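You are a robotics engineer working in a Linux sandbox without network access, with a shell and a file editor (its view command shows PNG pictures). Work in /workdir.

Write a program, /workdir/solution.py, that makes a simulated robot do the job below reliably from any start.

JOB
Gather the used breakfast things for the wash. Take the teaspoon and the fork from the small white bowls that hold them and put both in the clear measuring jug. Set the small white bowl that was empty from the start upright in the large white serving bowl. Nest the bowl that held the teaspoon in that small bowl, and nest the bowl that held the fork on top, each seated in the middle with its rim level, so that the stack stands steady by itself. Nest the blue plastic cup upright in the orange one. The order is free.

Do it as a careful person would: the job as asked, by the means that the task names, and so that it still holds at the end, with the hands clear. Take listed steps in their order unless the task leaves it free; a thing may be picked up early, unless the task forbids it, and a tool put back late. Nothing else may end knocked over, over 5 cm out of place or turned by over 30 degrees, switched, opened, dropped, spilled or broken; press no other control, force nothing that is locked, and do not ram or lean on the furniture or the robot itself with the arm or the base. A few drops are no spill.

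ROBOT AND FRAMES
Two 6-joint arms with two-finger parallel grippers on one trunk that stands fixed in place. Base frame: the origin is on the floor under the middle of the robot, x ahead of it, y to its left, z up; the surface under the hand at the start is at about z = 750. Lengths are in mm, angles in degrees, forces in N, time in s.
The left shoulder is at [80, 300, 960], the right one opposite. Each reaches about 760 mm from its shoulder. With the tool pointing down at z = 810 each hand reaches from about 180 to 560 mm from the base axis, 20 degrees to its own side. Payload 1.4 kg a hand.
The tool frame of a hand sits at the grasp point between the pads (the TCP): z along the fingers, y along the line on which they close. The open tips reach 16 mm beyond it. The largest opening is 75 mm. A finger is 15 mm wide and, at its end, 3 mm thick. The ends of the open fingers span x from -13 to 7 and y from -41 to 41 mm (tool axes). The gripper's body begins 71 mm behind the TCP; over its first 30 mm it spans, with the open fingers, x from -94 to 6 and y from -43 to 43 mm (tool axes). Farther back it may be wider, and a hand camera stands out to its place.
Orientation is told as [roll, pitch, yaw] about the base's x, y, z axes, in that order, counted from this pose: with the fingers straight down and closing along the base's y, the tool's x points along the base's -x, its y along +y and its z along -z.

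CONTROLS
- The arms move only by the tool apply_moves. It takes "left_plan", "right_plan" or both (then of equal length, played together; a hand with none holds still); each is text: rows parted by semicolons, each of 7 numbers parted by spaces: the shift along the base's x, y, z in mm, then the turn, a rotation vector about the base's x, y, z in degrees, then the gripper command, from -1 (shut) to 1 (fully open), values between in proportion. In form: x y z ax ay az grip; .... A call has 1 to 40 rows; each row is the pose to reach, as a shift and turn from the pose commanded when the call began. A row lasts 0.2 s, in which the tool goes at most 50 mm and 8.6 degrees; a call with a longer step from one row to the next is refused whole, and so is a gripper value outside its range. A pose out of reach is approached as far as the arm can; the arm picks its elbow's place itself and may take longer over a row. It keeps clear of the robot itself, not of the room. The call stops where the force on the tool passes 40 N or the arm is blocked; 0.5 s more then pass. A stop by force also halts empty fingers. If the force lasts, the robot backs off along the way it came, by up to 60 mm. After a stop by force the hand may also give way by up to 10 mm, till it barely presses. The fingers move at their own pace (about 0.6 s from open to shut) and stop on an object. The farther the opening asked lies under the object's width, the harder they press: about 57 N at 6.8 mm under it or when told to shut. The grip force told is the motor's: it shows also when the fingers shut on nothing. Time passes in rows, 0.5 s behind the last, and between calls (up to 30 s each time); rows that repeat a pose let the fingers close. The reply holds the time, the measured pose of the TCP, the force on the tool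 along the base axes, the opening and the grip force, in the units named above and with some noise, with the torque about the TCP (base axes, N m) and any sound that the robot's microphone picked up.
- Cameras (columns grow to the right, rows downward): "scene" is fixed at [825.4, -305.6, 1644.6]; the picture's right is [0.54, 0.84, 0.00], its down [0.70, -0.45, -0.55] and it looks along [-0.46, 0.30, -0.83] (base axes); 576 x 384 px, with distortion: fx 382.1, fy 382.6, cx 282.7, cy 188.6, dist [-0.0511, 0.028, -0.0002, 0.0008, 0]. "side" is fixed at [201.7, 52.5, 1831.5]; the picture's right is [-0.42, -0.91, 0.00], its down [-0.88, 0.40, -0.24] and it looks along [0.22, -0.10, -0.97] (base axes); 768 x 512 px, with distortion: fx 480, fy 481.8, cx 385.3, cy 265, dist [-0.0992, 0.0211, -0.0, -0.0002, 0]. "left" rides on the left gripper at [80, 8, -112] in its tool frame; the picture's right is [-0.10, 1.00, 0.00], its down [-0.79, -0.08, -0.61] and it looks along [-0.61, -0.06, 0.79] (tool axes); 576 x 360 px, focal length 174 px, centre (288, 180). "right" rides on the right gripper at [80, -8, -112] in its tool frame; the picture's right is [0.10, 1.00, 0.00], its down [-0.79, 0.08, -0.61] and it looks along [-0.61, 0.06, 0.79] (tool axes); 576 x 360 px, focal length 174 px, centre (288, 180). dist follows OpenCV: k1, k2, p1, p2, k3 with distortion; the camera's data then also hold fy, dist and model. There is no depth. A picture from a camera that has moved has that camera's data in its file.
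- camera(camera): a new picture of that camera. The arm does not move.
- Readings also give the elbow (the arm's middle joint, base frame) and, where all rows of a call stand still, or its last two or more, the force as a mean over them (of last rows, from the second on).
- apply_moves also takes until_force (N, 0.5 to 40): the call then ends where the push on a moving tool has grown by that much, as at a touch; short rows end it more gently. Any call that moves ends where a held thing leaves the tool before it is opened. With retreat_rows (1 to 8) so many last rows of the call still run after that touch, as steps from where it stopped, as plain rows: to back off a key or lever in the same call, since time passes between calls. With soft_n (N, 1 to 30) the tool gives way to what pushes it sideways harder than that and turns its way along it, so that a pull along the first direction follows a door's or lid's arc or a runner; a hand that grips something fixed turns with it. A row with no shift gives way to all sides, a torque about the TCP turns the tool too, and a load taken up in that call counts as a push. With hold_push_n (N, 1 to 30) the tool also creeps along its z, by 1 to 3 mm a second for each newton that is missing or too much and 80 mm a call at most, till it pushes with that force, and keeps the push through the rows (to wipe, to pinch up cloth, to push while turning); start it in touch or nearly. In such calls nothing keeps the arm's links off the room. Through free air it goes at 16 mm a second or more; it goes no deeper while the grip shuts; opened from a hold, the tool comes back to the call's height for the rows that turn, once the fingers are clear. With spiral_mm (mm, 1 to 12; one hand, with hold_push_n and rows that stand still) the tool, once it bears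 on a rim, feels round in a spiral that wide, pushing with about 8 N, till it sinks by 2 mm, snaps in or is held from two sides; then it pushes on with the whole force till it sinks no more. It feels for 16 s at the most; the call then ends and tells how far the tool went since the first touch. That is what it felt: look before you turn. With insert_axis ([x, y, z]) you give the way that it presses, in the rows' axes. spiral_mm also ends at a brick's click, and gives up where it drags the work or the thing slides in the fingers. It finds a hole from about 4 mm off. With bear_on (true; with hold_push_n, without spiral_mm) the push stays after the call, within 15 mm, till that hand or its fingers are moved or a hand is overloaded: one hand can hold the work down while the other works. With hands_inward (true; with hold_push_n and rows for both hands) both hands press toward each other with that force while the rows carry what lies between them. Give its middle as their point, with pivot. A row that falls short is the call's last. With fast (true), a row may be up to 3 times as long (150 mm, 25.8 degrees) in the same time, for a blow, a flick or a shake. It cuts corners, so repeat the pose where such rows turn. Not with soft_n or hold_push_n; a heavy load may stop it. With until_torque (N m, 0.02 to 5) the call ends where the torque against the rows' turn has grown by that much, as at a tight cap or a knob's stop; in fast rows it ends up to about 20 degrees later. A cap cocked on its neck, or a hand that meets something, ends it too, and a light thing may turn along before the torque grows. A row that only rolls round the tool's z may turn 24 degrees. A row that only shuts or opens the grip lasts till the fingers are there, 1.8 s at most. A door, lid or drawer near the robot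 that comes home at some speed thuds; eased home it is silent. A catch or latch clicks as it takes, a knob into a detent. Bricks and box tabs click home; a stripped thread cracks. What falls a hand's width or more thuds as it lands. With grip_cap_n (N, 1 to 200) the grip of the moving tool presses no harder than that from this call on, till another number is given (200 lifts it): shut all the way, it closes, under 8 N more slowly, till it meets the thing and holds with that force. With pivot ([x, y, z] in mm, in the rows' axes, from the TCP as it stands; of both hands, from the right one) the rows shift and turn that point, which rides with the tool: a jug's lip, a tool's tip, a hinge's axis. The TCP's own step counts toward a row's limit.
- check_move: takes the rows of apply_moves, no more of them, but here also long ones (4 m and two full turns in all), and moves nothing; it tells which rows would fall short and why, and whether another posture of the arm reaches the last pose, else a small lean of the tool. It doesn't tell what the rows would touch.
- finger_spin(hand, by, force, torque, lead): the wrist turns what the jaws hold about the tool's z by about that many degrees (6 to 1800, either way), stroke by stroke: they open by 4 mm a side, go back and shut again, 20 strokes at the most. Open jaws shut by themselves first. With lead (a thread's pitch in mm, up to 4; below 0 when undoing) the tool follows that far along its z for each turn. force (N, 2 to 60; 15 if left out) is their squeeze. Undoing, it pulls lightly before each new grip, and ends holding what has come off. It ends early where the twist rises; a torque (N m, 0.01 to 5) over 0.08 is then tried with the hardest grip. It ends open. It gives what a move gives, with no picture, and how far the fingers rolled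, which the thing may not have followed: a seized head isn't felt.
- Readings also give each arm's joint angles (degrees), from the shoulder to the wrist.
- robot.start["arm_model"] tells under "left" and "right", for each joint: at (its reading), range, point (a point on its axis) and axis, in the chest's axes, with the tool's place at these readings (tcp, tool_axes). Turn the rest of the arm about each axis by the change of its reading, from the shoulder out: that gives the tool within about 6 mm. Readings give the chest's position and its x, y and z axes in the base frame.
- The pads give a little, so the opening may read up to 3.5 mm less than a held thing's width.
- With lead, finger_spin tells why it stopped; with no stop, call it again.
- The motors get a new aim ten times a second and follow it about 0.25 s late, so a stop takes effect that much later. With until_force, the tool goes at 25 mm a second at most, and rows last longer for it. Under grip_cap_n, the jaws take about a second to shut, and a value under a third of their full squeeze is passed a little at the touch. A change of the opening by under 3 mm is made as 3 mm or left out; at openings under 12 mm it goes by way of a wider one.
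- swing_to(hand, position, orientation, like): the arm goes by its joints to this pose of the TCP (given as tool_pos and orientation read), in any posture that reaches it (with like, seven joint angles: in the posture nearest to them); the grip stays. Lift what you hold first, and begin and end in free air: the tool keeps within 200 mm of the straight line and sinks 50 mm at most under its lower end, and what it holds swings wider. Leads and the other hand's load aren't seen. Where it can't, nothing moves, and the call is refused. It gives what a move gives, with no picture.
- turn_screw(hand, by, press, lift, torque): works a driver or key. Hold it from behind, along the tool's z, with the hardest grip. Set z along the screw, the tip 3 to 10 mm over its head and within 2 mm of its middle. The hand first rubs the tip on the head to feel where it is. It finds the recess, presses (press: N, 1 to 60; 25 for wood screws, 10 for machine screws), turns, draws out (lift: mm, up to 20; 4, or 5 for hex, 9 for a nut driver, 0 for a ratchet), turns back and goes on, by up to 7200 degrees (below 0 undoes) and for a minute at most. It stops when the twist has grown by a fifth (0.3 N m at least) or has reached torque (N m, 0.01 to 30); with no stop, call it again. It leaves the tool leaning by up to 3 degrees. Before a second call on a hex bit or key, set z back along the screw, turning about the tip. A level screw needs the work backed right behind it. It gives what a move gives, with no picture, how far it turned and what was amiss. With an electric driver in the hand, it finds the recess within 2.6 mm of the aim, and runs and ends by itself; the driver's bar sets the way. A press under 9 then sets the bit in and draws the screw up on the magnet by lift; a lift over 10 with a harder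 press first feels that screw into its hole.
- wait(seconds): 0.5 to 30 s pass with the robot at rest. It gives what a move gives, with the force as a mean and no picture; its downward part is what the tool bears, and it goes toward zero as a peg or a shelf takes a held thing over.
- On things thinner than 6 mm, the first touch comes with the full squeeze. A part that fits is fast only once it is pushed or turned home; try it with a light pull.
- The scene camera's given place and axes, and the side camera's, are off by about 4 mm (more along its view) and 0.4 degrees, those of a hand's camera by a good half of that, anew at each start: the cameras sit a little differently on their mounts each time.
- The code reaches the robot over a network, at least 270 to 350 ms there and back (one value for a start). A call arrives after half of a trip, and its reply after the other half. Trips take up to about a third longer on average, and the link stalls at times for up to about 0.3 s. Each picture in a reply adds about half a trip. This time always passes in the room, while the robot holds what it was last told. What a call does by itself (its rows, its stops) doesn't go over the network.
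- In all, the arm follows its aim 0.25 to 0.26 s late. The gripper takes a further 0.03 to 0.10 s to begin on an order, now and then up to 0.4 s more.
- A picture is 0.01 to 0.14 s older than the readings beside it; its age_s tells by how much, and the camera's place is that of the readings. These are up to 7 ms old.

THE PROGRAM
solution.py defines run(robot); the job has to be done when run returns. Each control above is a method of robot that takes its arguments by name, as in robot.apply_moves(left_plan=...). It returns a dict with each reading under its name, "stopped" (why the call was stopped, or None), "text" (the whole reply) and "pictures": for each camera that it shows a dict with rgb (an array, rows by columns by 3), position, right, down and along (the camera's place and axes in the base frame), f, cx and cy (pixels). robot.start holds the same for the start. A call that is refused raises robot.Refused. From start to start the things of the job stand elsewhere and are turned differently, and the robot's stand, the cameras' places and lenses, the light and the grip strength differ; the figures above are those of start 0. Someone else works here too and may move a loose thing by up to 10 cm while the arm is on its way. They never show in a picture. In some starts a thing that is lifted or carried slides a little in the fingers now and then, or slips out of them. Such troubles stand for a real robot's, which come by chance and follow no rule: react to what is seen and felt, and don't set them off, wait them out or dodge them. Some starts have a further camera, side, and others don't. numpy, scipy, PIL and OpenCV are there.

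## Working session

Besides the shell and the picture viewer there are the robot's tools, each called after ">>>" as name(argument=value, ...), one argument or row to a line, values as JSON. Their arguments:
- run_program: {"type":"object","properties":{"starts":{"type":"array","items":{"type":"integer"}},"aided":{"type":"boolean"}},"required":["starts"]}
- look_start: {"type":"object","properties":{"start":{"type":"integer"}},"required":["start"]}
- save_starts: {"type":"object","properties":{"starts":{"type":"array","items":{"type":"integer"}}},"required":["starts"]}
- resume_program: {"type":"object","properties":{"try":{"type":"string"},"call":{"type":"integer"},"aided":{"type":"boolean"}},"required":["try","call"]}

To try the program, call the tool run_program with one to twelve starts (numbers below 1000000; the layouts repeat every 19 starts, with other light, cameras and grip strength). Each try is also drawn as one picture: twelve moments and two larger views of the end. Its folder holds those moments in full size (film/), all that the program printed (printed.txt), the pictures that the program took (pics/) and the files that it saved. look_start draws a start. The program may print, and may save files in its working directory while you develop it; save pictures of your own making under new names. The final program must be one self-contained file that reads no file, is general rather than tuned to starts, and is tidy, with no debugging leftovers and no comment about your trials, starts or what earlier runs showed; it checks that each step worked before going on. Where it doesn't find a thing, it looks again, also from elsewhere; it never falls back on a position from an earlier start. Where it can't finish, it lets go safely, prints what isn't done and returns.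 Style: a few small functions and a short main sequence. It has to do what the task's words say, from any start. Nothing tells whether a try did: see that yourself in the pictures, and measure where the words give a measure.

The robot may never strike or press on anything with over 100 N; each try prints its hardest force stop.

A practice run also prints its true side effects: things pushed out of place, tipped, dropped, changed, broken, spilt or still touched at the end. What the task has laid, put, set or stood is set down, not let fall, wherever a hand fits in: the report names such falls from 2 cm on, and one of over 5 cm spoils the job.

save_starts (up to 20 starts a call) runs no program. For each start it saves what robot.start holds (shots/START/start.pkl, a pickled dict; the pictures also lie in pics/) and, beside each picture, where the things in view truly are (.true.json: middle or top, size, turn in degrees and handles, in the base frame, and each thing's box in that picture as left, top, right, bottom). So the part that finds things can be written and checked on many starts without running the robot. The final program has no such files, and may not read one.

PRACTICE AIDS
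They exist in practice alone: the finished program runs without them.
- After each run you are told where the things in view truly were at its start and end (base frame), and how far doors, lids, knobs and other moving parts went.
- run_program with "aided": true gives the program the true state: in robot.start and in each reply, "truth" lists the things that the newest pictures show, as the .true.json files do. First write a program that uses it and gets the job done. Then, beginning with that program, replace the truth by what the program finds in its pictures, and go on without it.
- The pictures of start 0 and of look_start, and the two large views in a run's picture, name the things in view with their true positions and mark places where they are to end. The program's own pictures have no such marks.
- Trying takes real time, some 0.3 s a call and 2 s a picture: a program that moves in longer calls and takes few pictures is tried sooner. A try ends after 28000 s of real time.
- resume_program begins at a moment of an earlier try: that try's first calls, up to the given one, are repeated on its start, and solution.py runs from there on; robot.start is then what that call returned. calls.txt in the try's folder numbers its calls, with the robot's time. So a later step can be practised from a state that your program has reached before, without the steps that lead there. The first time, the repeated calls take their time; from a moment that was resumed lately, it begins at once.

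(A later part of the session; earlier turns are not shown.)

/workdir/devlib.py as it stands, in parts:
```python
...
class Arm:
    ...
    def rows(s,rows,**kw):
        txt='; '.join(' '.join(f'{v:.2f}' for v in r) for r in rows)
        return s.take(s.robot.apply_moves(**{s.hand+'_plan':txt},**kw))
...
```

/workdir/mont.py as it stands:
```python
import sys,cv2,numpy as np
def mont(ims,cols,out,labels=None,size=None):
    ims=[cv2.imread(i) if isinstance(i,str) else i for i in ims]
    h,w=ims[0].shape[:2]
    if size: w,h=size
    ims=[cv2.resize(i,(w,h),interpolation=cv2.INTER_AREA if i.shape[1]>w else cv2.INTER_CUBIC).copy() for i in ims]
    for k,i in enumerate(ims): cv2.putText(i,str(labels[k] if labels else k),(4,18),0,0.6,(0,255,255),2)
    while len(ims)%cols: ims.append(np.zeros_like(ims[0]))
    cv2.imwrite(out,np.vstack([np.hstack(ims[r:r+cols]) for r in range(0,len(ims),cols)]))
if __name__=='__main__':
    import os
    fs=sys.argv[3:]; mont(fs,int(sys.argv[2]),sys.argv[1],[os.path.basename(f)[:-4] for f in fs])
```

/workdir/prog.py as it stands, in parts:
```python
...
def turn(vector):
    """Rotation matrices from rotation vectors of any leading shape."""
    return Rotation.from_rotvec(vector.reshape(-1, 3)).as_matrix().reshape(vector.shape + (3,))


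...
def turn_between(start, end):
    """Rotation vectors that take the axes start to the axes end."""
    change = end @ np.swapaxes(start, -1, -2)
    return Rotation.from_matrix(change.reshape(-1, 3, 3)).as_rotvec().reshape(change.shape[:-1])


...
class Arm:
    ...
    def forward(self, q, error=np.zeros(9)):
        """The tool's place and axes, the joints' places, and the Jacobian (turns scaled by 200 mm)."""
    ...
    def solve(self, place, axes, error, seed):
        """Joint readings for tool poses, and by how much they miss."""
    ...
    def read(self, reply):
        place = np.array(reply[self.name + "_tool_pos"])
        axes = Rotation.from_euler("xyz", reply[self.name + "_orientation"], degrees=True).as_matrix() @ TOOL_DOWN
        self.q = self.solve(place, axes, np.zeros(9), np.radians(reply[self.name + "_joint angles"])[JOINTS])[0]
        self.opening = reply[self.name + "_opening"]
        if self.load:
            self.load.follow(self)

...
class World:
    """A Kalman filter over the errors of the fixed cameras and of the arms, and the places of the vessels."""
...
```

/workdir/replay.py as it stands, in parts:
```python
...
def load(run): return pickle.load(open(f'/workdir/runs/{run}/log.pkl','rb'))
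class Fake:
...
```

```bash
cd /workdir; cat > mv.py <<'E'
import sys,pickle,numpy as np
L=pickle.load(open(f'runs/{sys.argv[1]}/log.pkl','rb')); a,b=int(sys.argv[2]),int(sys.argv[3])
for c,k,r in L['moves']:
    if a<=c<=b:
        n=list(k)[0][:-5]; rows=k[n+'_plan'].split(';')
        print(c,n,len(rows),'last',rows[-1],'| t',r['time'],r[n+'_tool_pos'],r[n+'_orientation'],r[n+'_joint angles'],r[n+'_ft_force'],r['stopped'])
        if len(sys.argv)>4: print('   ',r['text'][:int(sys.argv[4])].replace('\n',' | '))
E
python3 mv.py 017_start1 78 92 300
```

```text
79 right 2 last  0.00 0.00 0.00 0.00 0.00 0.00 -1.00 | t 142.3 [500.6, -120.6, 827.4] [-13.2, 9.2, 88.8] [31.7, 50.9, 0.0, 69.6, 53.1, 104.8, -59.0] [1.9, 1.7, 2.7] None
    time: 142.3 | left_tool_pos: [269.8, 353.0, 1076.4] | left_orientation: [2.2, -30.2, -25.0] | left_ft_force: [1.1, 0.5, 0.2] | left_mean force: [0.37, -0.21, -0.15] | left_torque: [0.02, -0.04, 0.02] | left_opening: 75.0 | left_grasp_force: 0.0 | left_joint angles: [-21.9, -22.2, 0.0, 101.1, 77.8, 70.1, -42.2] | left
80 right 5 last  2.86 1.77 61.69 0.97 -1.57 -0.00 -1.00 | t 144.1 [498.2, -122.1, 869.0] [-12.6, 8.7, 88.9] [31.4, 47.9, 0.0, 65.1, 60.8, 104.0, -59.2] [-0.1, 1.6, -2.0] None
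    time: 144.1 | left_tool_pos: [269.8, 353.0, 1076.4] | left_orientation: [2.2, -30.2, -25.0] | left_ft_force: [1.0, 0.0, 0.0] | left_torque: [0.05, -0.02, 0.05] | left_opening: 75.0 | left_grasp_force: 0.1 | left_joint angles: [-21.9, -22.2, 0.0, 101.1, 77.8, 70.1, -42.2] | left_elbow: [-14.1, 269.7, 1204.1] | right_t
82 right 4 last  -0.33 -0.20 40.07 0.00 -0.00 0.00 -1.00 | t 146.4 [499.3, -122.4, 908.6] [-12.6, 8.7, 88.8] [31.3, 47.1, 0.0, 57.5, 69.3, 104.0, -59.2] [-0.7, -0.3, -3.1] None
    time: 146.4 | left_tool_pos: [269.8, 353.0, 1076.5] | left_orientation: [2.2, -30.2, -25.0] | left_ft_force: [0.7, -0.5, 0.3] | left_torque: [0.05, -0.01, 0.06] | left_opening: 75.0 | left_grasp_force: 0.0 | left_joint angles: [-21.9, -22.2, 0.0, 101.1, 77.8, 70.1, -42.2] | left_elbow: [-14.1, 269.7, 1204.1] | right_
83 right 20 last  184.41 38.29 176.99 74.41 -39.71 -49.97 -1.00 | t 151.3 [687.9, -80.8, 1057.4] [-2.8, -62.8, 20.9] [19.7, 66.5, 0.0, 3.2, 47.4, 91.8, -0.5] [8.9, 3.8, 2.2] None
    time: 151.3 | left_tool_pos: [269.8, 353.0, 1076.5] | left_orientation: [2.2, -30.2, -25.0] | left_ft_force: [0.8, 0.5, -0.7] | left_torque: [0.05, -0.01, 0.04] | left_opening: 75.0 | left_grasp_force: 0.0 | left_joint angles: [-21.9, -22.2, 0.0, 101.1, 77.8, 70.1, -42.2] | left_elbow: [-14.1, 269.7, 1204.1] | right_
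87 right 32 last  -95.64 -35.47 -312.96 -15.16 42.79 0.61 -1.00 | t 160.8 [682.8, -83.2, 922.5] [-1.5, -48.3, 19.8] [19.5, 78.4, 0.0, 1.4, 51.8, 91.3, -0.2] [-1.5, -0.7, -1.0] stopped in row 32 (right hand): the arm was blocked (hand on something outside); the commanded pose is now the measured one
    time: 160.8 | left_tool_pos: [269.8, 353.0, 1076.5] | left_orientation: [2.2, -30.2, -25.1] | left_ft_force: [-0.8, -0.2, -0.5] | left_torque: [-0.02, 0.03, -0.01] | left_opening: 75.0 | left_grasp_force: 0.0 | left_joint angles: [-21.9, -22.2, 0.0, 101.1, 77.8, 70.1, -42.2] | left_elbow: [-14.1, 269.7, 1204.1] | rig
88 right 6 last  -16.57 -1.53 71.01 0.83 -2.51 0.19 -1.00 | t 162.8 [659.7, -88.4, 975.6] [-1.4, -47.4, 20.0] [19.7, 71.1, 0.0, 3.0, 58.5, 91.2, -0.2] [-0.2, 0.4, -3.0] None
    time: 162.8 | left_tool_pos: [269.8, 353.0, 1076.5] | left_orientation: [2.2, -30.2, -25.1] | left_ft_force: [-0.4, -0.3, -0.3] | left_torque: [0.02, 0.0, -0.01] | left_opening: 75.0 | left_grasp_force: 0.0 | left_joint angles: [-21.9, -22.2, 0.0, 101.1, 77.8, 70.1, -42.2] | left_elbow: [-14.1, 269.7, 1204.1] | right
89 right 23 last  -384.22 -274.44 93.93 -8.52 14.41 5.80 -1.00 | t 163.9 [654.0, -93.9, 996.4] [-1.6, -48.1, 19.8] [19.5, 69.1, 0.0, 2.2, 60.6, 91.4, -0.2] [7.4, 2.0, 3.5] None
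    time: 163.9 | left_tool_pos: [269.8, 353.0, 1076.5] | left_orientation: [2.2, -30.2, -25.1] | left_ft_force: [0.8, -1.5, 0.1] | left_torque: [0.02, 0.01, -0.01] | left_opening: 75.0 | left_grasp_force: 0.1 | left_joint angles: [-21.9, -22.2, 0.0, 101.1, 77.8, 70.1, -42.2] | left_elbow: [-14.1, 269.7, 1204.1] | right_
```

```bash
cd /workdir; cat > an22.py <<'E'
import sys,pickle,numpy as np,prog as P,replay as R
from scipy.spatial.transform import Rotation as Ro
np.set_printoptions(precision=1,suppress=True,linewidth=220)
L=R.load(sys.argv[1]); w=P.World(R.Fake(L))
print(L['start']['arm_model']['right']['range'])
cmd={n:list(a.forward(a.q)[:2]) for n,a in w.arms.items()}
for n in cmd: print(n,cmd[n][0])
for c,k,r in L['moves']:
    n=list(k)[0][:-5]; a=w.arms[n]; row=np.array(k[n+'_plan'].split(';')[-1].split(),float)
    cmd[n]=[cmd[n][0]+row[:3],P.turn(np.radians(row[3:6]))@cmd[n][1]]
    a.read(r); p,ax=a.forward(a.q)[:2]
    if r['stopped']: cmd[n]=[p,ax]
    qc,miss=a.solve(*cmd[n],np.zeros(9),a.q)
    if int(sys.argv[2])<=c<=int(sys.argv[3]): print(c,n[0],'q',np.degrees(a.q),'off',np.degrees(qc-a.q),'miss %.1f'%miss,'cart',cmd[n][0]-p,np.degrees(P.turn_between(ax,cmd[n][1])), 'STOP' if r['stopped'] else '')
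E
python3 an22.py 017_start1 0 90
```

```text
[[-148.0, 173.0], [-88.0, 118.0], [0.0, 0.0], [2.0, 175.0], [-88.0, 88.0], [2.0, 178.0], [-118.0, 118.0]]
left [398.  299.5 885. ]
right [ 399.7 -300.1  884.6]
1 l q [-19.6 -19.7 102.4  76.1  71.  -41.1] off [-0.5 -0.2 -0.2  0.1 -0.7 -0.5] miss 0.0 cart [0.1 0.4 2.1] [-0.3 -0.6 -0.2] 
2 r q [-19.9 -19.6 102.8  75.8  70.6 -41.4] off [-0.2 -0.4 -0.6  0.4 -0.3 -0.2] miss 0.0 cart [-0.8  0.2  4.1] [-0.  -0.7  0.1] 
7 l q [  8.9  36.4  66.2  66.9  88.  -13. ] off [ 0.2  1.  -1.   0.9  0.3  0.4] miss 0.0 cart [-0.4 -0.8 -2.5] [0.3 0.8 0.2] 
9 l q [ 7.3 37.2 62.7 69.6 92.3 15.6] off [-0.3 -1.5  0.1 -0.   0.2 -0. ] miss 0.0 cart [ 0.5  2.9 10.4] [-0.  -1.4  0.3] 
11 l q [ 31.7  34.9  66.8  54.7  83.1 -13.3] off [ 0.4  0.6 -0.2 -0.5 -0.1 -0.2] miss 0.0 cart [ 0.8 -4.3 -3.5] [-0.1 -0.1 -0.5] 
13 l q [34.4 36.2 65.4 55.3 96.6 17. ] off [ 0.4  0.1  0.5 -0.5  0.5  0.3] miss 0.0 cart [-1.  -1.5 -3. ] [ 0.3 -0.1  0.1] 
15 l q [-21.7 -22.  101.5  77.7  70.2 -42.2] off [-0.7 -0.  -0.6  0.6 -0.6 -0.8] miss 0.0 cart [-1.   1.   2.8] [-0.2 -0.4 -0.2] 
16 r q [16.2 35.1 67.3 59.1 94.8 14.2] off [ 0.2  1.1 -0.9  0.5  0.2  0.6] miss 0.0 cart [ 0.6  1.5 -4.3] [-0.2  0.7 -0.4] 
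18 r q [ 15.8  36.4  64.9  61.   87.  -14.4] off [-0.  -0.1 -0.5  0.3 -0.4 -0.4] miss 0.0 cart [0.7 0.8 2.8] [ 0.3 -0.2  0.5] 
20 r q [-22.9 -23.5 102.8  75.8  69.4 -45.4] off [-0.5 -0.1 -0.3  0.5 -0.3 -0.4] miss 0.0 cart [-1.2 -0.7  1.5] [ 0.1 -0.1 -0. ] 
24 r q [ 56.9  58.6  46.5  60.6 119.7 -35.6] off [ 0.3  1.  -0.8  0.6  0.3 -0.1] miss 0.0 cart [-1.7  1.  -4.4] [-0.9  0.2  0.4] 
26 r q [ 55.5  76.8  16.1  74.1 121.  -34.7] off [-0.1  2.  -2.3  2.3  0.2  0.2] miss 0.8 cart [-1.9 -5.3 -7.5] [-1.7  1.  -0.5] 
28 r q [ 58.5  70.5  17.7  82.  121.2 -31.3] off [ 0.2 -2.4  2.5 -0.9  0.3  0.2] miss 0.0 cart [-1.4  0.3 10.5] [ 0.7 -0.7 -0. ] 
29 r q [-23.2 -22.2 101.   76.9  68.6 -45.1] off [ 0.1  0.2 -1.   0.4 -0.1  0.1] miss 0.0 cart [0.9 0.5 4.2] [-0.  -0.4  0. ] 
33 r q [ 54.9  56.8  45.2  54.3 112.4 -40.9] off [ 0.1  0.6 -0.3  0.4  0.2 -0.4] miss 0.0 cart [-0.5 -0.3 -3.6] [-0.8  0.2  0.4] 
35 r q [ 57.7  52.   42.6  63.2 113.  -38.1] off [ 0.  -1.3 -0.3  0.2  0.4  0.2] miss 0.0 cart [ 0.5 -0.3 13.5] [ 1.1 -1.  -0.3] 
36 r q [-22.5 -20.4  99.7  76.5  69.2 -44.3] off [-0.5  0.4 -0.5  0.6 -0.3 -0.2] miss 0.0 cart [-0.7 -1.   0.8] [ 0.3  0.3 -0.2] 
40 r q [ 57.4  58.9  42.1  62.5 118.7 -35.2] off [ 0.3  0.9 -0.4  0.2  0.5 -0.6] miss 0.0 cart [-0.7  0.7 -4.6] [-1.1 -0.1  0.6] 
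42 r q [ 55.6  61.3  45.8  53.8 116.7 -39.1] off [-0.3  0.7 -0.2  0.1 -0.6 -0.3] miss 0.0 cart [ 0.6 -1.6 -6.2] [-0.4  0.8  0.2] 
44 r q [ 54.   65.1  42.4  52.3 115.7 -40.3] off [-0.2  0.3  0.1 -0.6 -0.4 -0.3] miss 0.0 cart [ 1.7  0.3 -3.7] [0.2 0.2 0.2] 
46 r q [ 53.1  67.1  41.6  50.4 115.5 -41.6] off [-0.1  1.   0.4 -0.9 -0.2 -0.3] miss 0.0 cart [  0.6  -1.  -10.5] [-0.4  0.4  0.2] 
48 r q [ 53.1  67.2  41.2  50.5 115.6 -41.6] off [-0.1  0.8  0.8 -1.  -0.4 -0.3] miss 0.0 cart [ -0.4  -1.1 -11.1] [-0.4  0.6  0.3] 
49 r q [ 53.1  66.6  36.   57.8 115.5 -41.9] off [-0.1  0.1 -1.7  1.3 -0.2 -0.1] miss 0.0 cart [1.3 0.  6.3] [ 0.3 -0.  -0. ] 
51 r q [ 53.1  70.2  18.1  71.6 115.5 -41.9] off [-0.1  2.2 -4.3  2.2 -0.2 -0.1] miss 0.8 cart [ 1.   0.1 -0.8] [-0.1  0.3 -0. ] 
52 r q [19.5 48.1 42.3 20.9 90.2 -0.2] off [-0.1  0.2  0.1 -0.4 -0.3  0.2] miss 0.0 cart [ 1.2  0.4 -2.1] [0.4 0.  0.1] 
56 r q [19.4 45.9 51.  15.8 90.8 -1.1] off [-0.2 -1.4  0.  -0.5  0.3 -0.4] miss 0.0 cart [-0.  -3.2 17.1] [ 0.1 -1.9 -0.3] 
58 r q [19.4 45.  67.4 -1.  90.9 -1.4] off [-0.2  0.2 -0.2 -0.1  0.1 -0.1] miss 0.0 cart [ 1.6 -1.8  0.1] [-0.1 -0.2 -0.2] 
60 r q [ 19.7  48.7  74.9 -12.   90.4  -1.2] off [ 0.1  0.6  0.4 -0.8 -0.2  0.4] miss 0.0 cart [-0.6  1.5 -7. ] [0.4 0.3 0.1] 
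62 r q [ 19.2  51.3  77.1 -16.5  91.   -1.3] off [-0.2  0.5  0.6 -1.   0.4 -0.2] miss 0.0 cart [ 0.1 -3.3 -6.9] [-0.4  0.  -0.4] 
64 r q [ 19.2  51.4  77.3 -17.1  91.3  -1.4] off [-0.2  0.5  0.4 -0.4  0.1 -0.1] miss 0.0 cart [-0.6 -2.6 -6.9] [-0.2  0.4 -0.2] 
65 r q [ 19.4  47.7  75.  -11.4  91.3  -1.4] off [-0.  -0.9 -0.4  0.3  0.   0. ] miss 0.0 cart [ 1.2 -0.  12. ] [ 0.3 -0.9 -0.1] 
66 r q [19.4 44.5 68.3 -1.4 91.3 -1.4] off [-0.  -0.7 -1.2  0.8  0.1  0.1] miss 0.0 cart [ 1.2  0.  14.4] [ 0.4 -1.  -0.1] 
67 r q [-22.7 -20.3  97.6  78.3  68.9 -44.6] off [-0.3 -0.5 -0.2  0.2 -0.5 -0.3] miss 0.0 cart [-1.2  0.6  2.8] [ 0.1 -0.7  0.1] 
71 r q [ 32.3  43.1  67.   63.6 104.5 -60.8] off [ 0.   0.5 -0.4  0.3  0.5 -0.7] miss 0.0 cart [ 1.1 -0.7 -1.4] [-0.8  0.2  0.6] 
73 r q [ 31.9  46.1  68.1  59.5 105.2 -58.5] off [-0.3  1.   0.1 -0.3  0.3  0.2] miss 0.0 cart [ 0.7 -3.2 -7.2] [-0.5  0.4 -0.5] 
75 r q [ 32.4  50.5  67.8  55.8 106.2 -58.4] off [ 0.1  1.  -0.9 -0.   0.2  0.4] miss 0.0 cart [ 1.5  1.8 -3.7] [-0.1 -0.1 -0.3] 
77 r q [ 31.7  50.8  69.3  53.3 104.6 -59. ] off [-0.5  0.7  1.2 -0.9 -0.6 -0.4] miss 0.0 cart [ -2.5  -4.9 -11. ] [-0.1  1.2 -0. ] 
79 r q [ 31.7  51.   69.5  53.2 104.8 -59. ] off [-0.5  0.5  1.1 -0.8 -0.7 -0.5] miss 0.0 cart [-2.  -4.3 -9.5] [ 0.1  1.1 -0. ] 
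80 r q [ 31.5  47.9  65.2  60.8 104.  -59.2] off [-0.3 -1.1 -0.3  0.2  0.1 -0.3] miss 0.0 cart [ 3.2 -1.  10.6] [ 0.5 -1.1 -0. ] 
82 r q [ 31.4  47.1  57.5  69.3 104.  -59.2] off [-0.2 -1.2 -0.3  0.3  0.1 -0.3] miss 0.0 cart [ 1.8 -0.9 11. ] [ 0.5 -1.1  0.1] 
83 r q [19.7 66.3  3.7 47.2 91.8 -0.5] off [-0.3 51.7 -1.7 40.8 -0.1  0.7] miss 705.1 cart [-2.4 -4.3 39.2] [ 3.7 -9.  -0.3] 
87 r q [19.5 78.3  2.  51.7 91.3 -0.2] off [0. 0. 0. 0. 0. 0.] miss 0.0 cart [0. 0. 0.] [0. 0. 0.] STOP
88 r q [19.8 71.   3.  58.5 91.2 -0.2] off [ 0.2 -0.4 -1.  -1.8  0.3  0.1] miss 0.0 cart [ 6.   3.5 15.6] [ 1.  -3.  -0.1] 
89 r q [19.5 69.2  2.  60.8 91.4 -0.2] off [ -8.6  48.8   0.   27.2   0.9 -11.1] miss 579.2 cart [-372.4 -265.4   89.3] [-7.5 12.1  6.1] 
```

```bash
cd /workdir; cut -c1-170 runs/017_start1/dbg.txt | awk '($1>=20 && $1<=70)' | grep -v settle | head -70;  cut -c1-170 runs/017_start1/dbg.txt | awk '($1>=222 || $1!~/^[0-9]/)' | grep -v settle | head -70
```

```text
21    look sc  ser 0.95/0.73 jug 0.34/1.00 sma0 0.97/0.85 sma1 0.86/1.00 ora 0.90/1.00 blu 0.79/0.96 sma2 0.84/1.00
22    look le  [ 279.8  347.1 1063. ] d [ 2.8 -1.   0.7] o 75.0 sma0 0.97/1.00 sma1 0.85/0.93 ser 0.57/0.87 sma2 0.73/1.00 jug 0.39/0.46
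23    look ri  [ 279.3 -347.5 1064.5] d [-0.3  0.2 -0.1] o 75.0 sma2 0.95/1.00 sma1 0.92/0.86 ora 0.71/1.00 jug 0.58/0.83 blu 1.00/0.57 sma0 0.86/1.00 ser 0.77/0.35
23 grip left -89.3 6 4 -5.8 -78.5
23 grip right -65.4 9 7 -14.2 -35.5
23 travel [0. 0. 0.] 45.1 0.00
25    look ri  [438.7  61.1 874.7] d [-0.3 -2.9 -1.8] o 25.6 sma1 1.00/0.85 sma0 1.00/0.10 jug 0.30/0.43 ser 0.69/0.65
25 track teaspoon 0.61 [489.5  73.3 800. ] [ 1.4  0.6 -2.1] 5.4
27    look ri BAD [462.9  70.  853.1] d [0. 0. 0.] o 25.6 sma1 0.11/0.85 sma0 0.00/0.10 jug 0.34/0.43 ser 0.01/0.60
27 track teaspoon 0.51 [507.   88.4 814.1] [17.4 15.1 14.1] -12.4
27 TROUBLE the teaspoon is not where it was
28 travel [0. 0. 0.] 72.3 0.00
30    look sc  ser 0.95/0.73 jug 0.36/1.00 sma0 0.97/0.85 sma1 0.86/1.00 ora 0.90/1.00 blu 0.80/0.94 sma2 0.84/1.00
31    look le  [ 280.3  346.9 1063.1] d [ 0.4 -0.4  0. ] o 75.0 sma0 0.96/1.00 sma1 0.91/0.92 ser 0.62/0.85 sma2 0.76/1.00 jug 0.41/0.46
32    look ri  [ 280.9 -347.4 1068.7] d [2.9 2.6 2.1] o 25.6 sma2 0.92/1.00 sma1 0.90/1.00 ora 0.64/0.64 jug 0.77/0.50 blu 1.00/1.00 sma0 0.89/1.00 ser 0.85/0.77
32 grip left -134.3 19 7 -33.8 -87.6
32 grip right -35.7 13 7 -19.2 -3.5
32 travel [0. 0. 0.] 68.2 0.00
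34    look ri  [459.8  85.6 889. ] d [ 0.1 -3.2 -0.5] o 25.6 sma1 1.00/0.73 sma0 0.98/0.15 ser 0.75/0.76
34 track teaspoon 0.65 [486.5  74.8 804. ] [-20.4 -13.6 -10.1] 0.51
34 TROUBLE the teaspoon is not where it was
35 travel [0. 0. 0.] 106.9 0.00
37    look sc  ser 0.95/0.73 jug 0.36/1.00 sma0 0.97/0.85 sma1 0.86/1.00 ora 0.90/1.00 blu 0.80/0.94 sma2 0.84/1.00
38    look le  [ 280.7  347.1 1063.4] d [0.2 0.  0.1] o 75.0 sma0 0.96/1.00 sma1 0.90/0.91 ser 0.58/0.86 sma2 0.79/1.00 jug 0.44/0.43
39    look ri  [ 287.7 -349.7 1069.3] d [3.4 0.7 2. ] o 25.6 sma2 0.96/1.00 sma1 0.93/1.00 ora 0.59/0.60 jug 0.81/0.49 blu 1.00/1.00 sma0 0.89/1.00 ser 0.81/0.80
39 grip left -88.5 6 4 -5.7 -77.8
39 grip right -58.9 7 7 -31.4 -14.5
39 travel [0. 0. 0.] 58.2 0.00
41    look ri  [438.5  73.2 890.1] d [ 0.4 -2.5 -1. ] o 25.6 sma1 1.00/0.95 sma0 0.95/0.11 jug 0.32/0.36 ser 0.71/0.70
41 track teaspoon 0.60 [486.   76.  806.1] [-0.5  1.2  2.1] -1.72
43    look ri  [455.6  77.5 852.6] d [-1.6  1.5 -0. ] o 25.6 sma1 1.00/0.68 ser 0.66/0.70
43 track teaspoon 0.64 [486.7  75.7 804.7] [ 0.7 -0.3 -1.3] -1.83
45    look ri  [471.7  77.6 833.8] d [-0.6  0.1  0.1] o 25.6 sma1 1.00/0.64 ser 0.57/0.70
45 track teaspoon 0.64 [486.6  75.1 803.7] [-0.1 -0.6 -1.1] -1.51
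47       T teasp[479,29,814] y-92 t1 z807 cerea[479,30,784] y-91 t0 z750
47    look ri  [481.6  77.3 821.8] d [ 0.5 -0.1  0.3] o 25.6 sma1 1.00/0.60 sma0 0.77/0.10 ser 0.59/0.68
47 at [1.6 1.3 6.9]
50       T teasp[480,24,845] y-98 t57 z825
50    look ri  [478.7  72.9 849. ] d [-0.5 -1.1 -0.8] o 1.70 sma1 1.00/0.71 jug 0.49/0.10 ser 0.64/0.77
51 seat 43 -17.5
51 travel [-50.   0.  40.] 38.3 0.00
53       T teasp[685,-80,1000] y-175 t95 z932
53    look sc  ser 0.95/0.73 jug 0.39/1.00 sma0 0.94/0.87 sma1 0.85/1.00 ora 0.91/1.00 blu 0.80/0.94 sma2 0.82/1.00
54    look le  [ 280.6  347.5 1064. ] d [0.  0.1 0.4] o 75.0 sma0 0.95/1.00 sma1 0.96/0.91 ser 0.60/0.86 sma2 0.70/1.00 jug 0.50/0.46
54 check jug 0.6219319 1.455664
55    look ri  [ 700.4  -75.4 1042.7] d [0.4 3.  0.1] o 1.70 ser 1.00/0.35
55 off [ 2.3  4.7 17.3]
57       T teasp[681,-86,973] y-173 t94 z905
57    look ri  [ 694.8  -80.9 1017.1] d [-1.2 -0.4 -0.2] o 1.70 jug 0.17/0.15 ser 0.99/0.47
57 off [ 0.3  0.2 60.2]
59       T teasp[682,-87,913] y-173 t94 z845
59    look ri  [693.3 -82.5 955.7] d [ 0.3 -0.5 -0.1] o 1.70 jug 0.21/0.40 ser 0.84/0.57
59 off [ 2.6 -0.1 67.3]
61       T teasp[680,-85,853] y-173 t94 z785
61    look ri BAD [690.4 -78.5 895.4] d [0. 0. 0.] o 1.70 jug 0.23/0.50 ora 0.07/0.22 ser 0.59/0.66
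61 off [ 1.1  4.3 30. ]
63       T teasp[680,-89,824] y-173 t94 z756
63    look ri  [692.7 -84.7 867.2] d [1.4 0.8 1.9] o 1.70 jug 0.46/0.45 ora 0.21/0.32 ser 0.61/0.65
63 down [ 3.4 -1.7 -7.2]
66 STEP fork
66 travel [0. 0. 0.] 55.6 0.00
68       T teasp[683,-89,815] y-174 t94 z748
68    look sc  ser 0.95/0.73 jug 0.37/1.00 sma0 0.97/0.85 sma1 0.88/1.00 ora 0.91/1.00 blu 0.80/0.93 sma2 0.84/1.00
69    look le  [ 280.9  347.6 1064. ] d [ 0.3  0.  -0.1] o 75.0 sma0 0.96/1.00 sma1 0.96/0.88 ser 0.59/0.86 sma2 0.74/1.00 jug 0.45/0.42
70    look ri  [ 285.2 -348.5 1076.4] d [1.9 1.2 4.4] o 19.8 sma2 0.94/1.00 sma1 0.92/1.00 ora 0.66/0.71 jug 0.84/0.53 blu 1.00/1.00 sma0 0.88/1.00 ser 0.82/0.88
70 grip left -552.6 13 5 -495.4 -44.2
70 grip right 11.5 12 5 3.9 12.6
70 travel [0. 0. 0.] 75.6 0.00
223       T cerea[709,251,792] y1 t0 z758 cerea[715,250,841] y-33 t0 z807
223    look le  [657.4 292.1 983.5] d [-0.6 -0.   0.5] o 15.2 sma2 0.66/0.65 sma1 0.80/0.15 sma0 0.58/0.12 ser 0.91/0.41
223 end 0.86 [ 3.1 -0.  24.7] [-0.2 -0. ]
223 STEP blue cup
223 travel [0. 0. 0.] 97.5 0.00
225    look sc  sma2 0.76/1.00 sma1 0.51/0.45 sma0 0.55/0.29 ser 1.00/0.73 jug 0.63/1.00 ora 0.94/1.00 blu 0.79/0.91
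226    look le  [ 277.7  349.6 1054. ] d [-1.   0.3 -3. ] o 15.2 sma2 0.85/0.48 sma1 0.36/0.32 sma0 0.77/0.45 ser 0.70/0.75 jug 0.48/1.00 ora 0.00/1.00 blu 0.66/0.68
227    look ri  [ 281.8 -349.5 1059.9] d [-0.   0.2 -0. ] o 20.2 jug 0.99/0.77 ora 0.62/0.58 blu 0.99/1.00 sma2 0.50/0.76 sma1 0.29/0.50 sma0 0.84/0.56 ser 0.63/0.59
227 grip left -1514.3 13 20 -864.6 -618.9
227 grip right -10.7 9 24 -5.0 11.8
227 travel [0. 0. 0.] 71.4 0.00
229    look ri  [ 715.9 -355.8  926.1] d [-5.   4.2 -6.7] o 36.1 ora 0.46/0.28 blu 0.74/0.73
229 check blue cup 0.53489363 0.725
231    look ri BAD [ 720.8 -365.3  889.3] d [0. 0. 0.] o 36.1 ora 0.26/0.25 blu 0.26/0.82
231 check blue cup 0.21186066 0.825
233    look ri  [ 723.1 -362.   863.9] d [ 1.9 -0.   2. ] o 36.1 ora 0.18/0.30 blu 0.47/0.95
233 check blue cup 0.44888562 0.95
235    look ri  [ 721.7 -357.7  842.2] d [ 0.1 -0.2  1.3] o 36.1 ora 0.41/0.43 blu 0.53/0.90
235 at [-1.6  1.6 -5.4]
238       T plast[738,-333,861] y78 t4 z807
238    look ri BAD [ 723.  -356.6  901.2] d [0. 0. 0.] o 5.1 ora 0.51/0.25
238 hold 0.82 [ 742.8 -330.7  909.6] [-4.2 -2.9]
239 seat 26 -15.0
239 travel [-50.   0.  80.] 27.6 0.00
241       T plast[690,-238,900] y98 t4 z847
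241    look sc  sma2 0.76/1.00 sma1 0.55/0.46 sma0 0.54/0.28 ser 1.00/0.73 jug 0.71/1.00 ora 0.68/0.82
242       T plast[694,-238,900] y98 t3 z847
242    look le  [ 278.3  350.3 1054.1] d [0.4 0.2 0.2] o 15.2 sma2 0.88/0.50 sma1 0.35/0.33 sma0 0.72/0.45 ser 0.63/0.73 jug 0.51/1.00 ora 0.00/1.00
242 check orange cup 0.56125754 1.825
243    look ri BAD [ 706.5 -261.4  974.6] d [0. 0. 0.] o 4.9 ora 0.19/0.52
243 hold 0.55 [ 708.4 -229.6  973.3] [5.9 2. ]
243 off [-1.2 -0.5 13.6]
245       T plast[720,-241,926] y90 t7 z872
245    look ri BAD [ 701.9 -265.7  952.6] d [0. 0. 0.] o 4.9 ora 0.39/0.16
245 hold 0.91 [ 713.  -235.7  962.5] [-8.5 -0.5]
245 off [ 0.3 -5.9 26. ]
247       T plast[696,-235,874] y92 t5 z821 plast[691,-235,800] y92 t1 z750
247    look ri BAD [ 704.2 -258.3  934.2] d [0. 0. 0.] o 4.9 ora 0.27/0.50
247 hold 0.67 [ 722.  -224.8  932. ] [ 0.6 -0.4]
247 off [ 7.4  5.3 24. ]
249       T plast[704,-235,875] y94 t1 z824 plast[697,-236,803] y92 t7 z748
249    look ri BAD [ 690.6 -264.3  901.1] d [0. 0. 0.] o 4.9 ora 0.30/0.43
249 hold 0.56 [ 711.  -230.6  904.8] [-3.4 -1. ]
249 off [-2.9 -0.6 18. ]
251       T plast[697,-235,846] y95 t5 z792 plast[694,-237,802] y95 t4 z749
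251    look ri BAD [ 696.9 -260.2  888.7] d [0. 0. 0.] o 4.9 ora 0.34/0.70
251 hold 0.44 [ 717.1 -226.7  889.8] [ 0.4 -0.4]
251 down [ 3.5  3.  -4.3]
254 STOP stopped in row 4 (right hand): the force on the tool passed its limit at 40 N (the readings are from after the stop); the commanded pose is now the me
254 TROUBLE stopped in row 4 (right hand): the force on the tool passed its limit at 40 N (the readings are from after the stop); the commanded pose is now the measured o
255 STOP stopped in row 2 (right hand): the force on the tool passed its limit at 40 N (the readings are from after the stop); the commanded pose is now the me
255 Traceback (most recent call last):
  File "/workdir/prog.py", line 900, in carry_out
    put(world, next(arm for arm in world.arms.values() if arm.load), target)
    ~~~^^^^^^^^^^^^^^^^^^^^^^^^^^^^^^^^^^^^^^^^^^^^^^^^^^^^^^^^^^^^^^^^^^^^^
  File "/workdir/prog.py", line 874, in put
    arm.line(arm.pose()[0] + 55 * UP)
    ~~~~~~~~^^^^^^^^^^^^^^^^^^^^^^^^^
  File "/workdir/prog.py", line 178, in line
    self.follow(self.solve(start + share * (place - start), turn(share * spin) @ start_axes, self.error, self.q)[0], pace)
    ~~~~~~~~~~~^^^^^^^^^^^^^^^^^^^^^^^^^^^^^^^^^^^^^^^^^^^^^^^^^^^^^^^^^^^^^^^^^^^^^^^^^^^^^^^^^^^^^^^^^^^^^^^^^^^^^^^^^^^
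  File "/workdir/prog.py", line 172, in follow
    self.play(places[first + 1:first + 33] - places[first], turn_between(axes[first], axes[first + 1:first + 33]))
    ~~~~~~~~~^^^^^^^^^^^^^^^^^^^^^^^^^^^^^^^^^^^^^^^^^^^^^^^^^^^^^^^^^^^^^^^^^^^^^^^^^^^^^^^^^^^^^^^^^^^^^^^^^^^^^
  File "/workdir/wrap.py", line 51, in play2
    return follow(a,*x,**k)
  File "/workdir/prog.py", line 160, in play
    raise Trouble(reply["stopped"])
prog.Trouble: stopped in row 4 (right hand): the force on the tool passed its limit at 40 N (the readings are from after the stop); the commanded pose is now the measured
```

View /workdir/runs/017_start1/film.png

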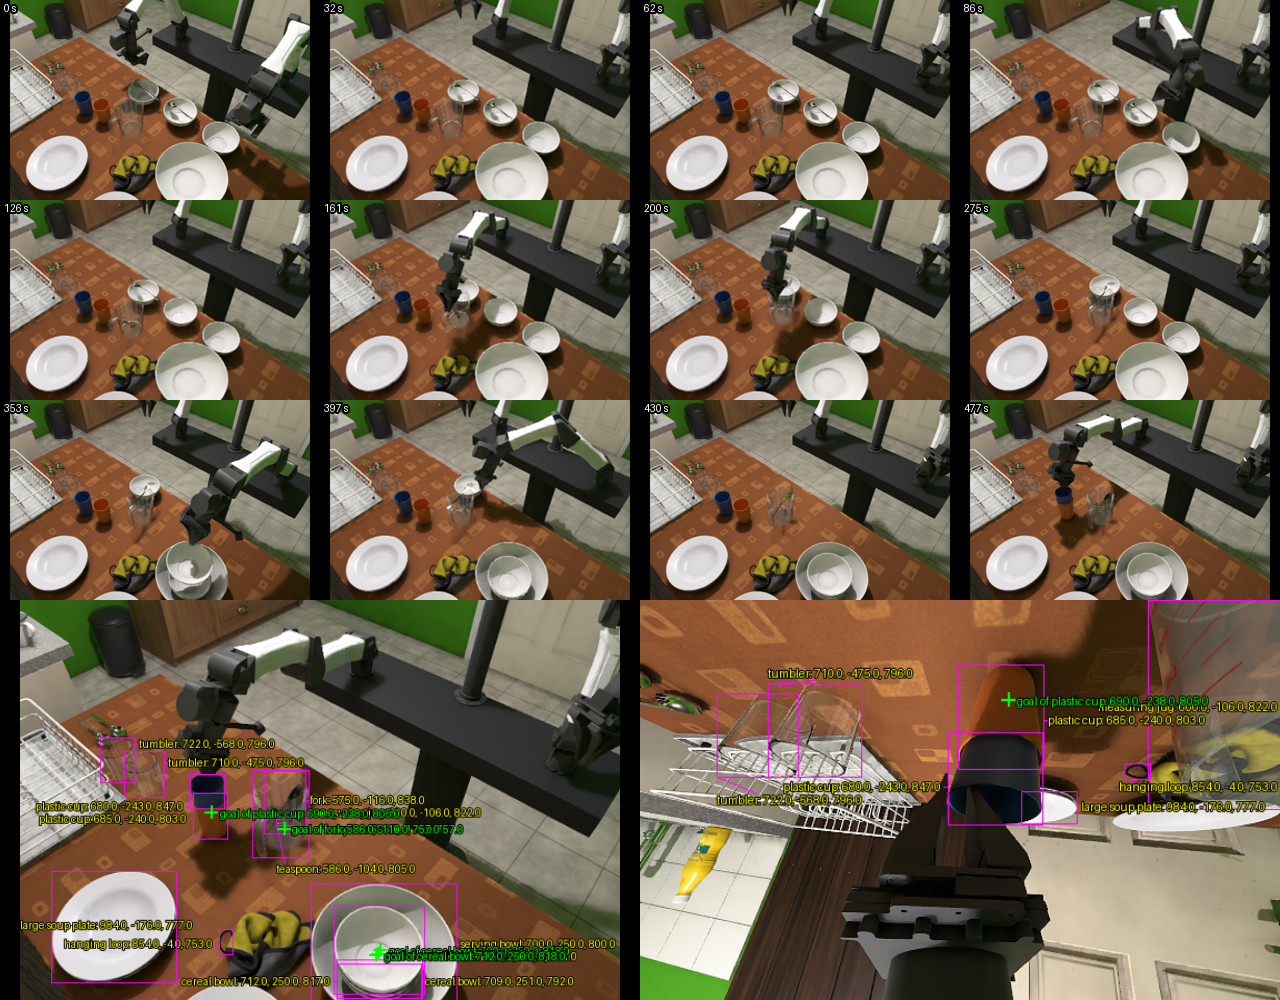

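```bash
cd /workdir; python3 replay.py 017_start1 viz/a.png 3 27 229 231 238 241 243 245 247 249
```

```text
(no output)
```

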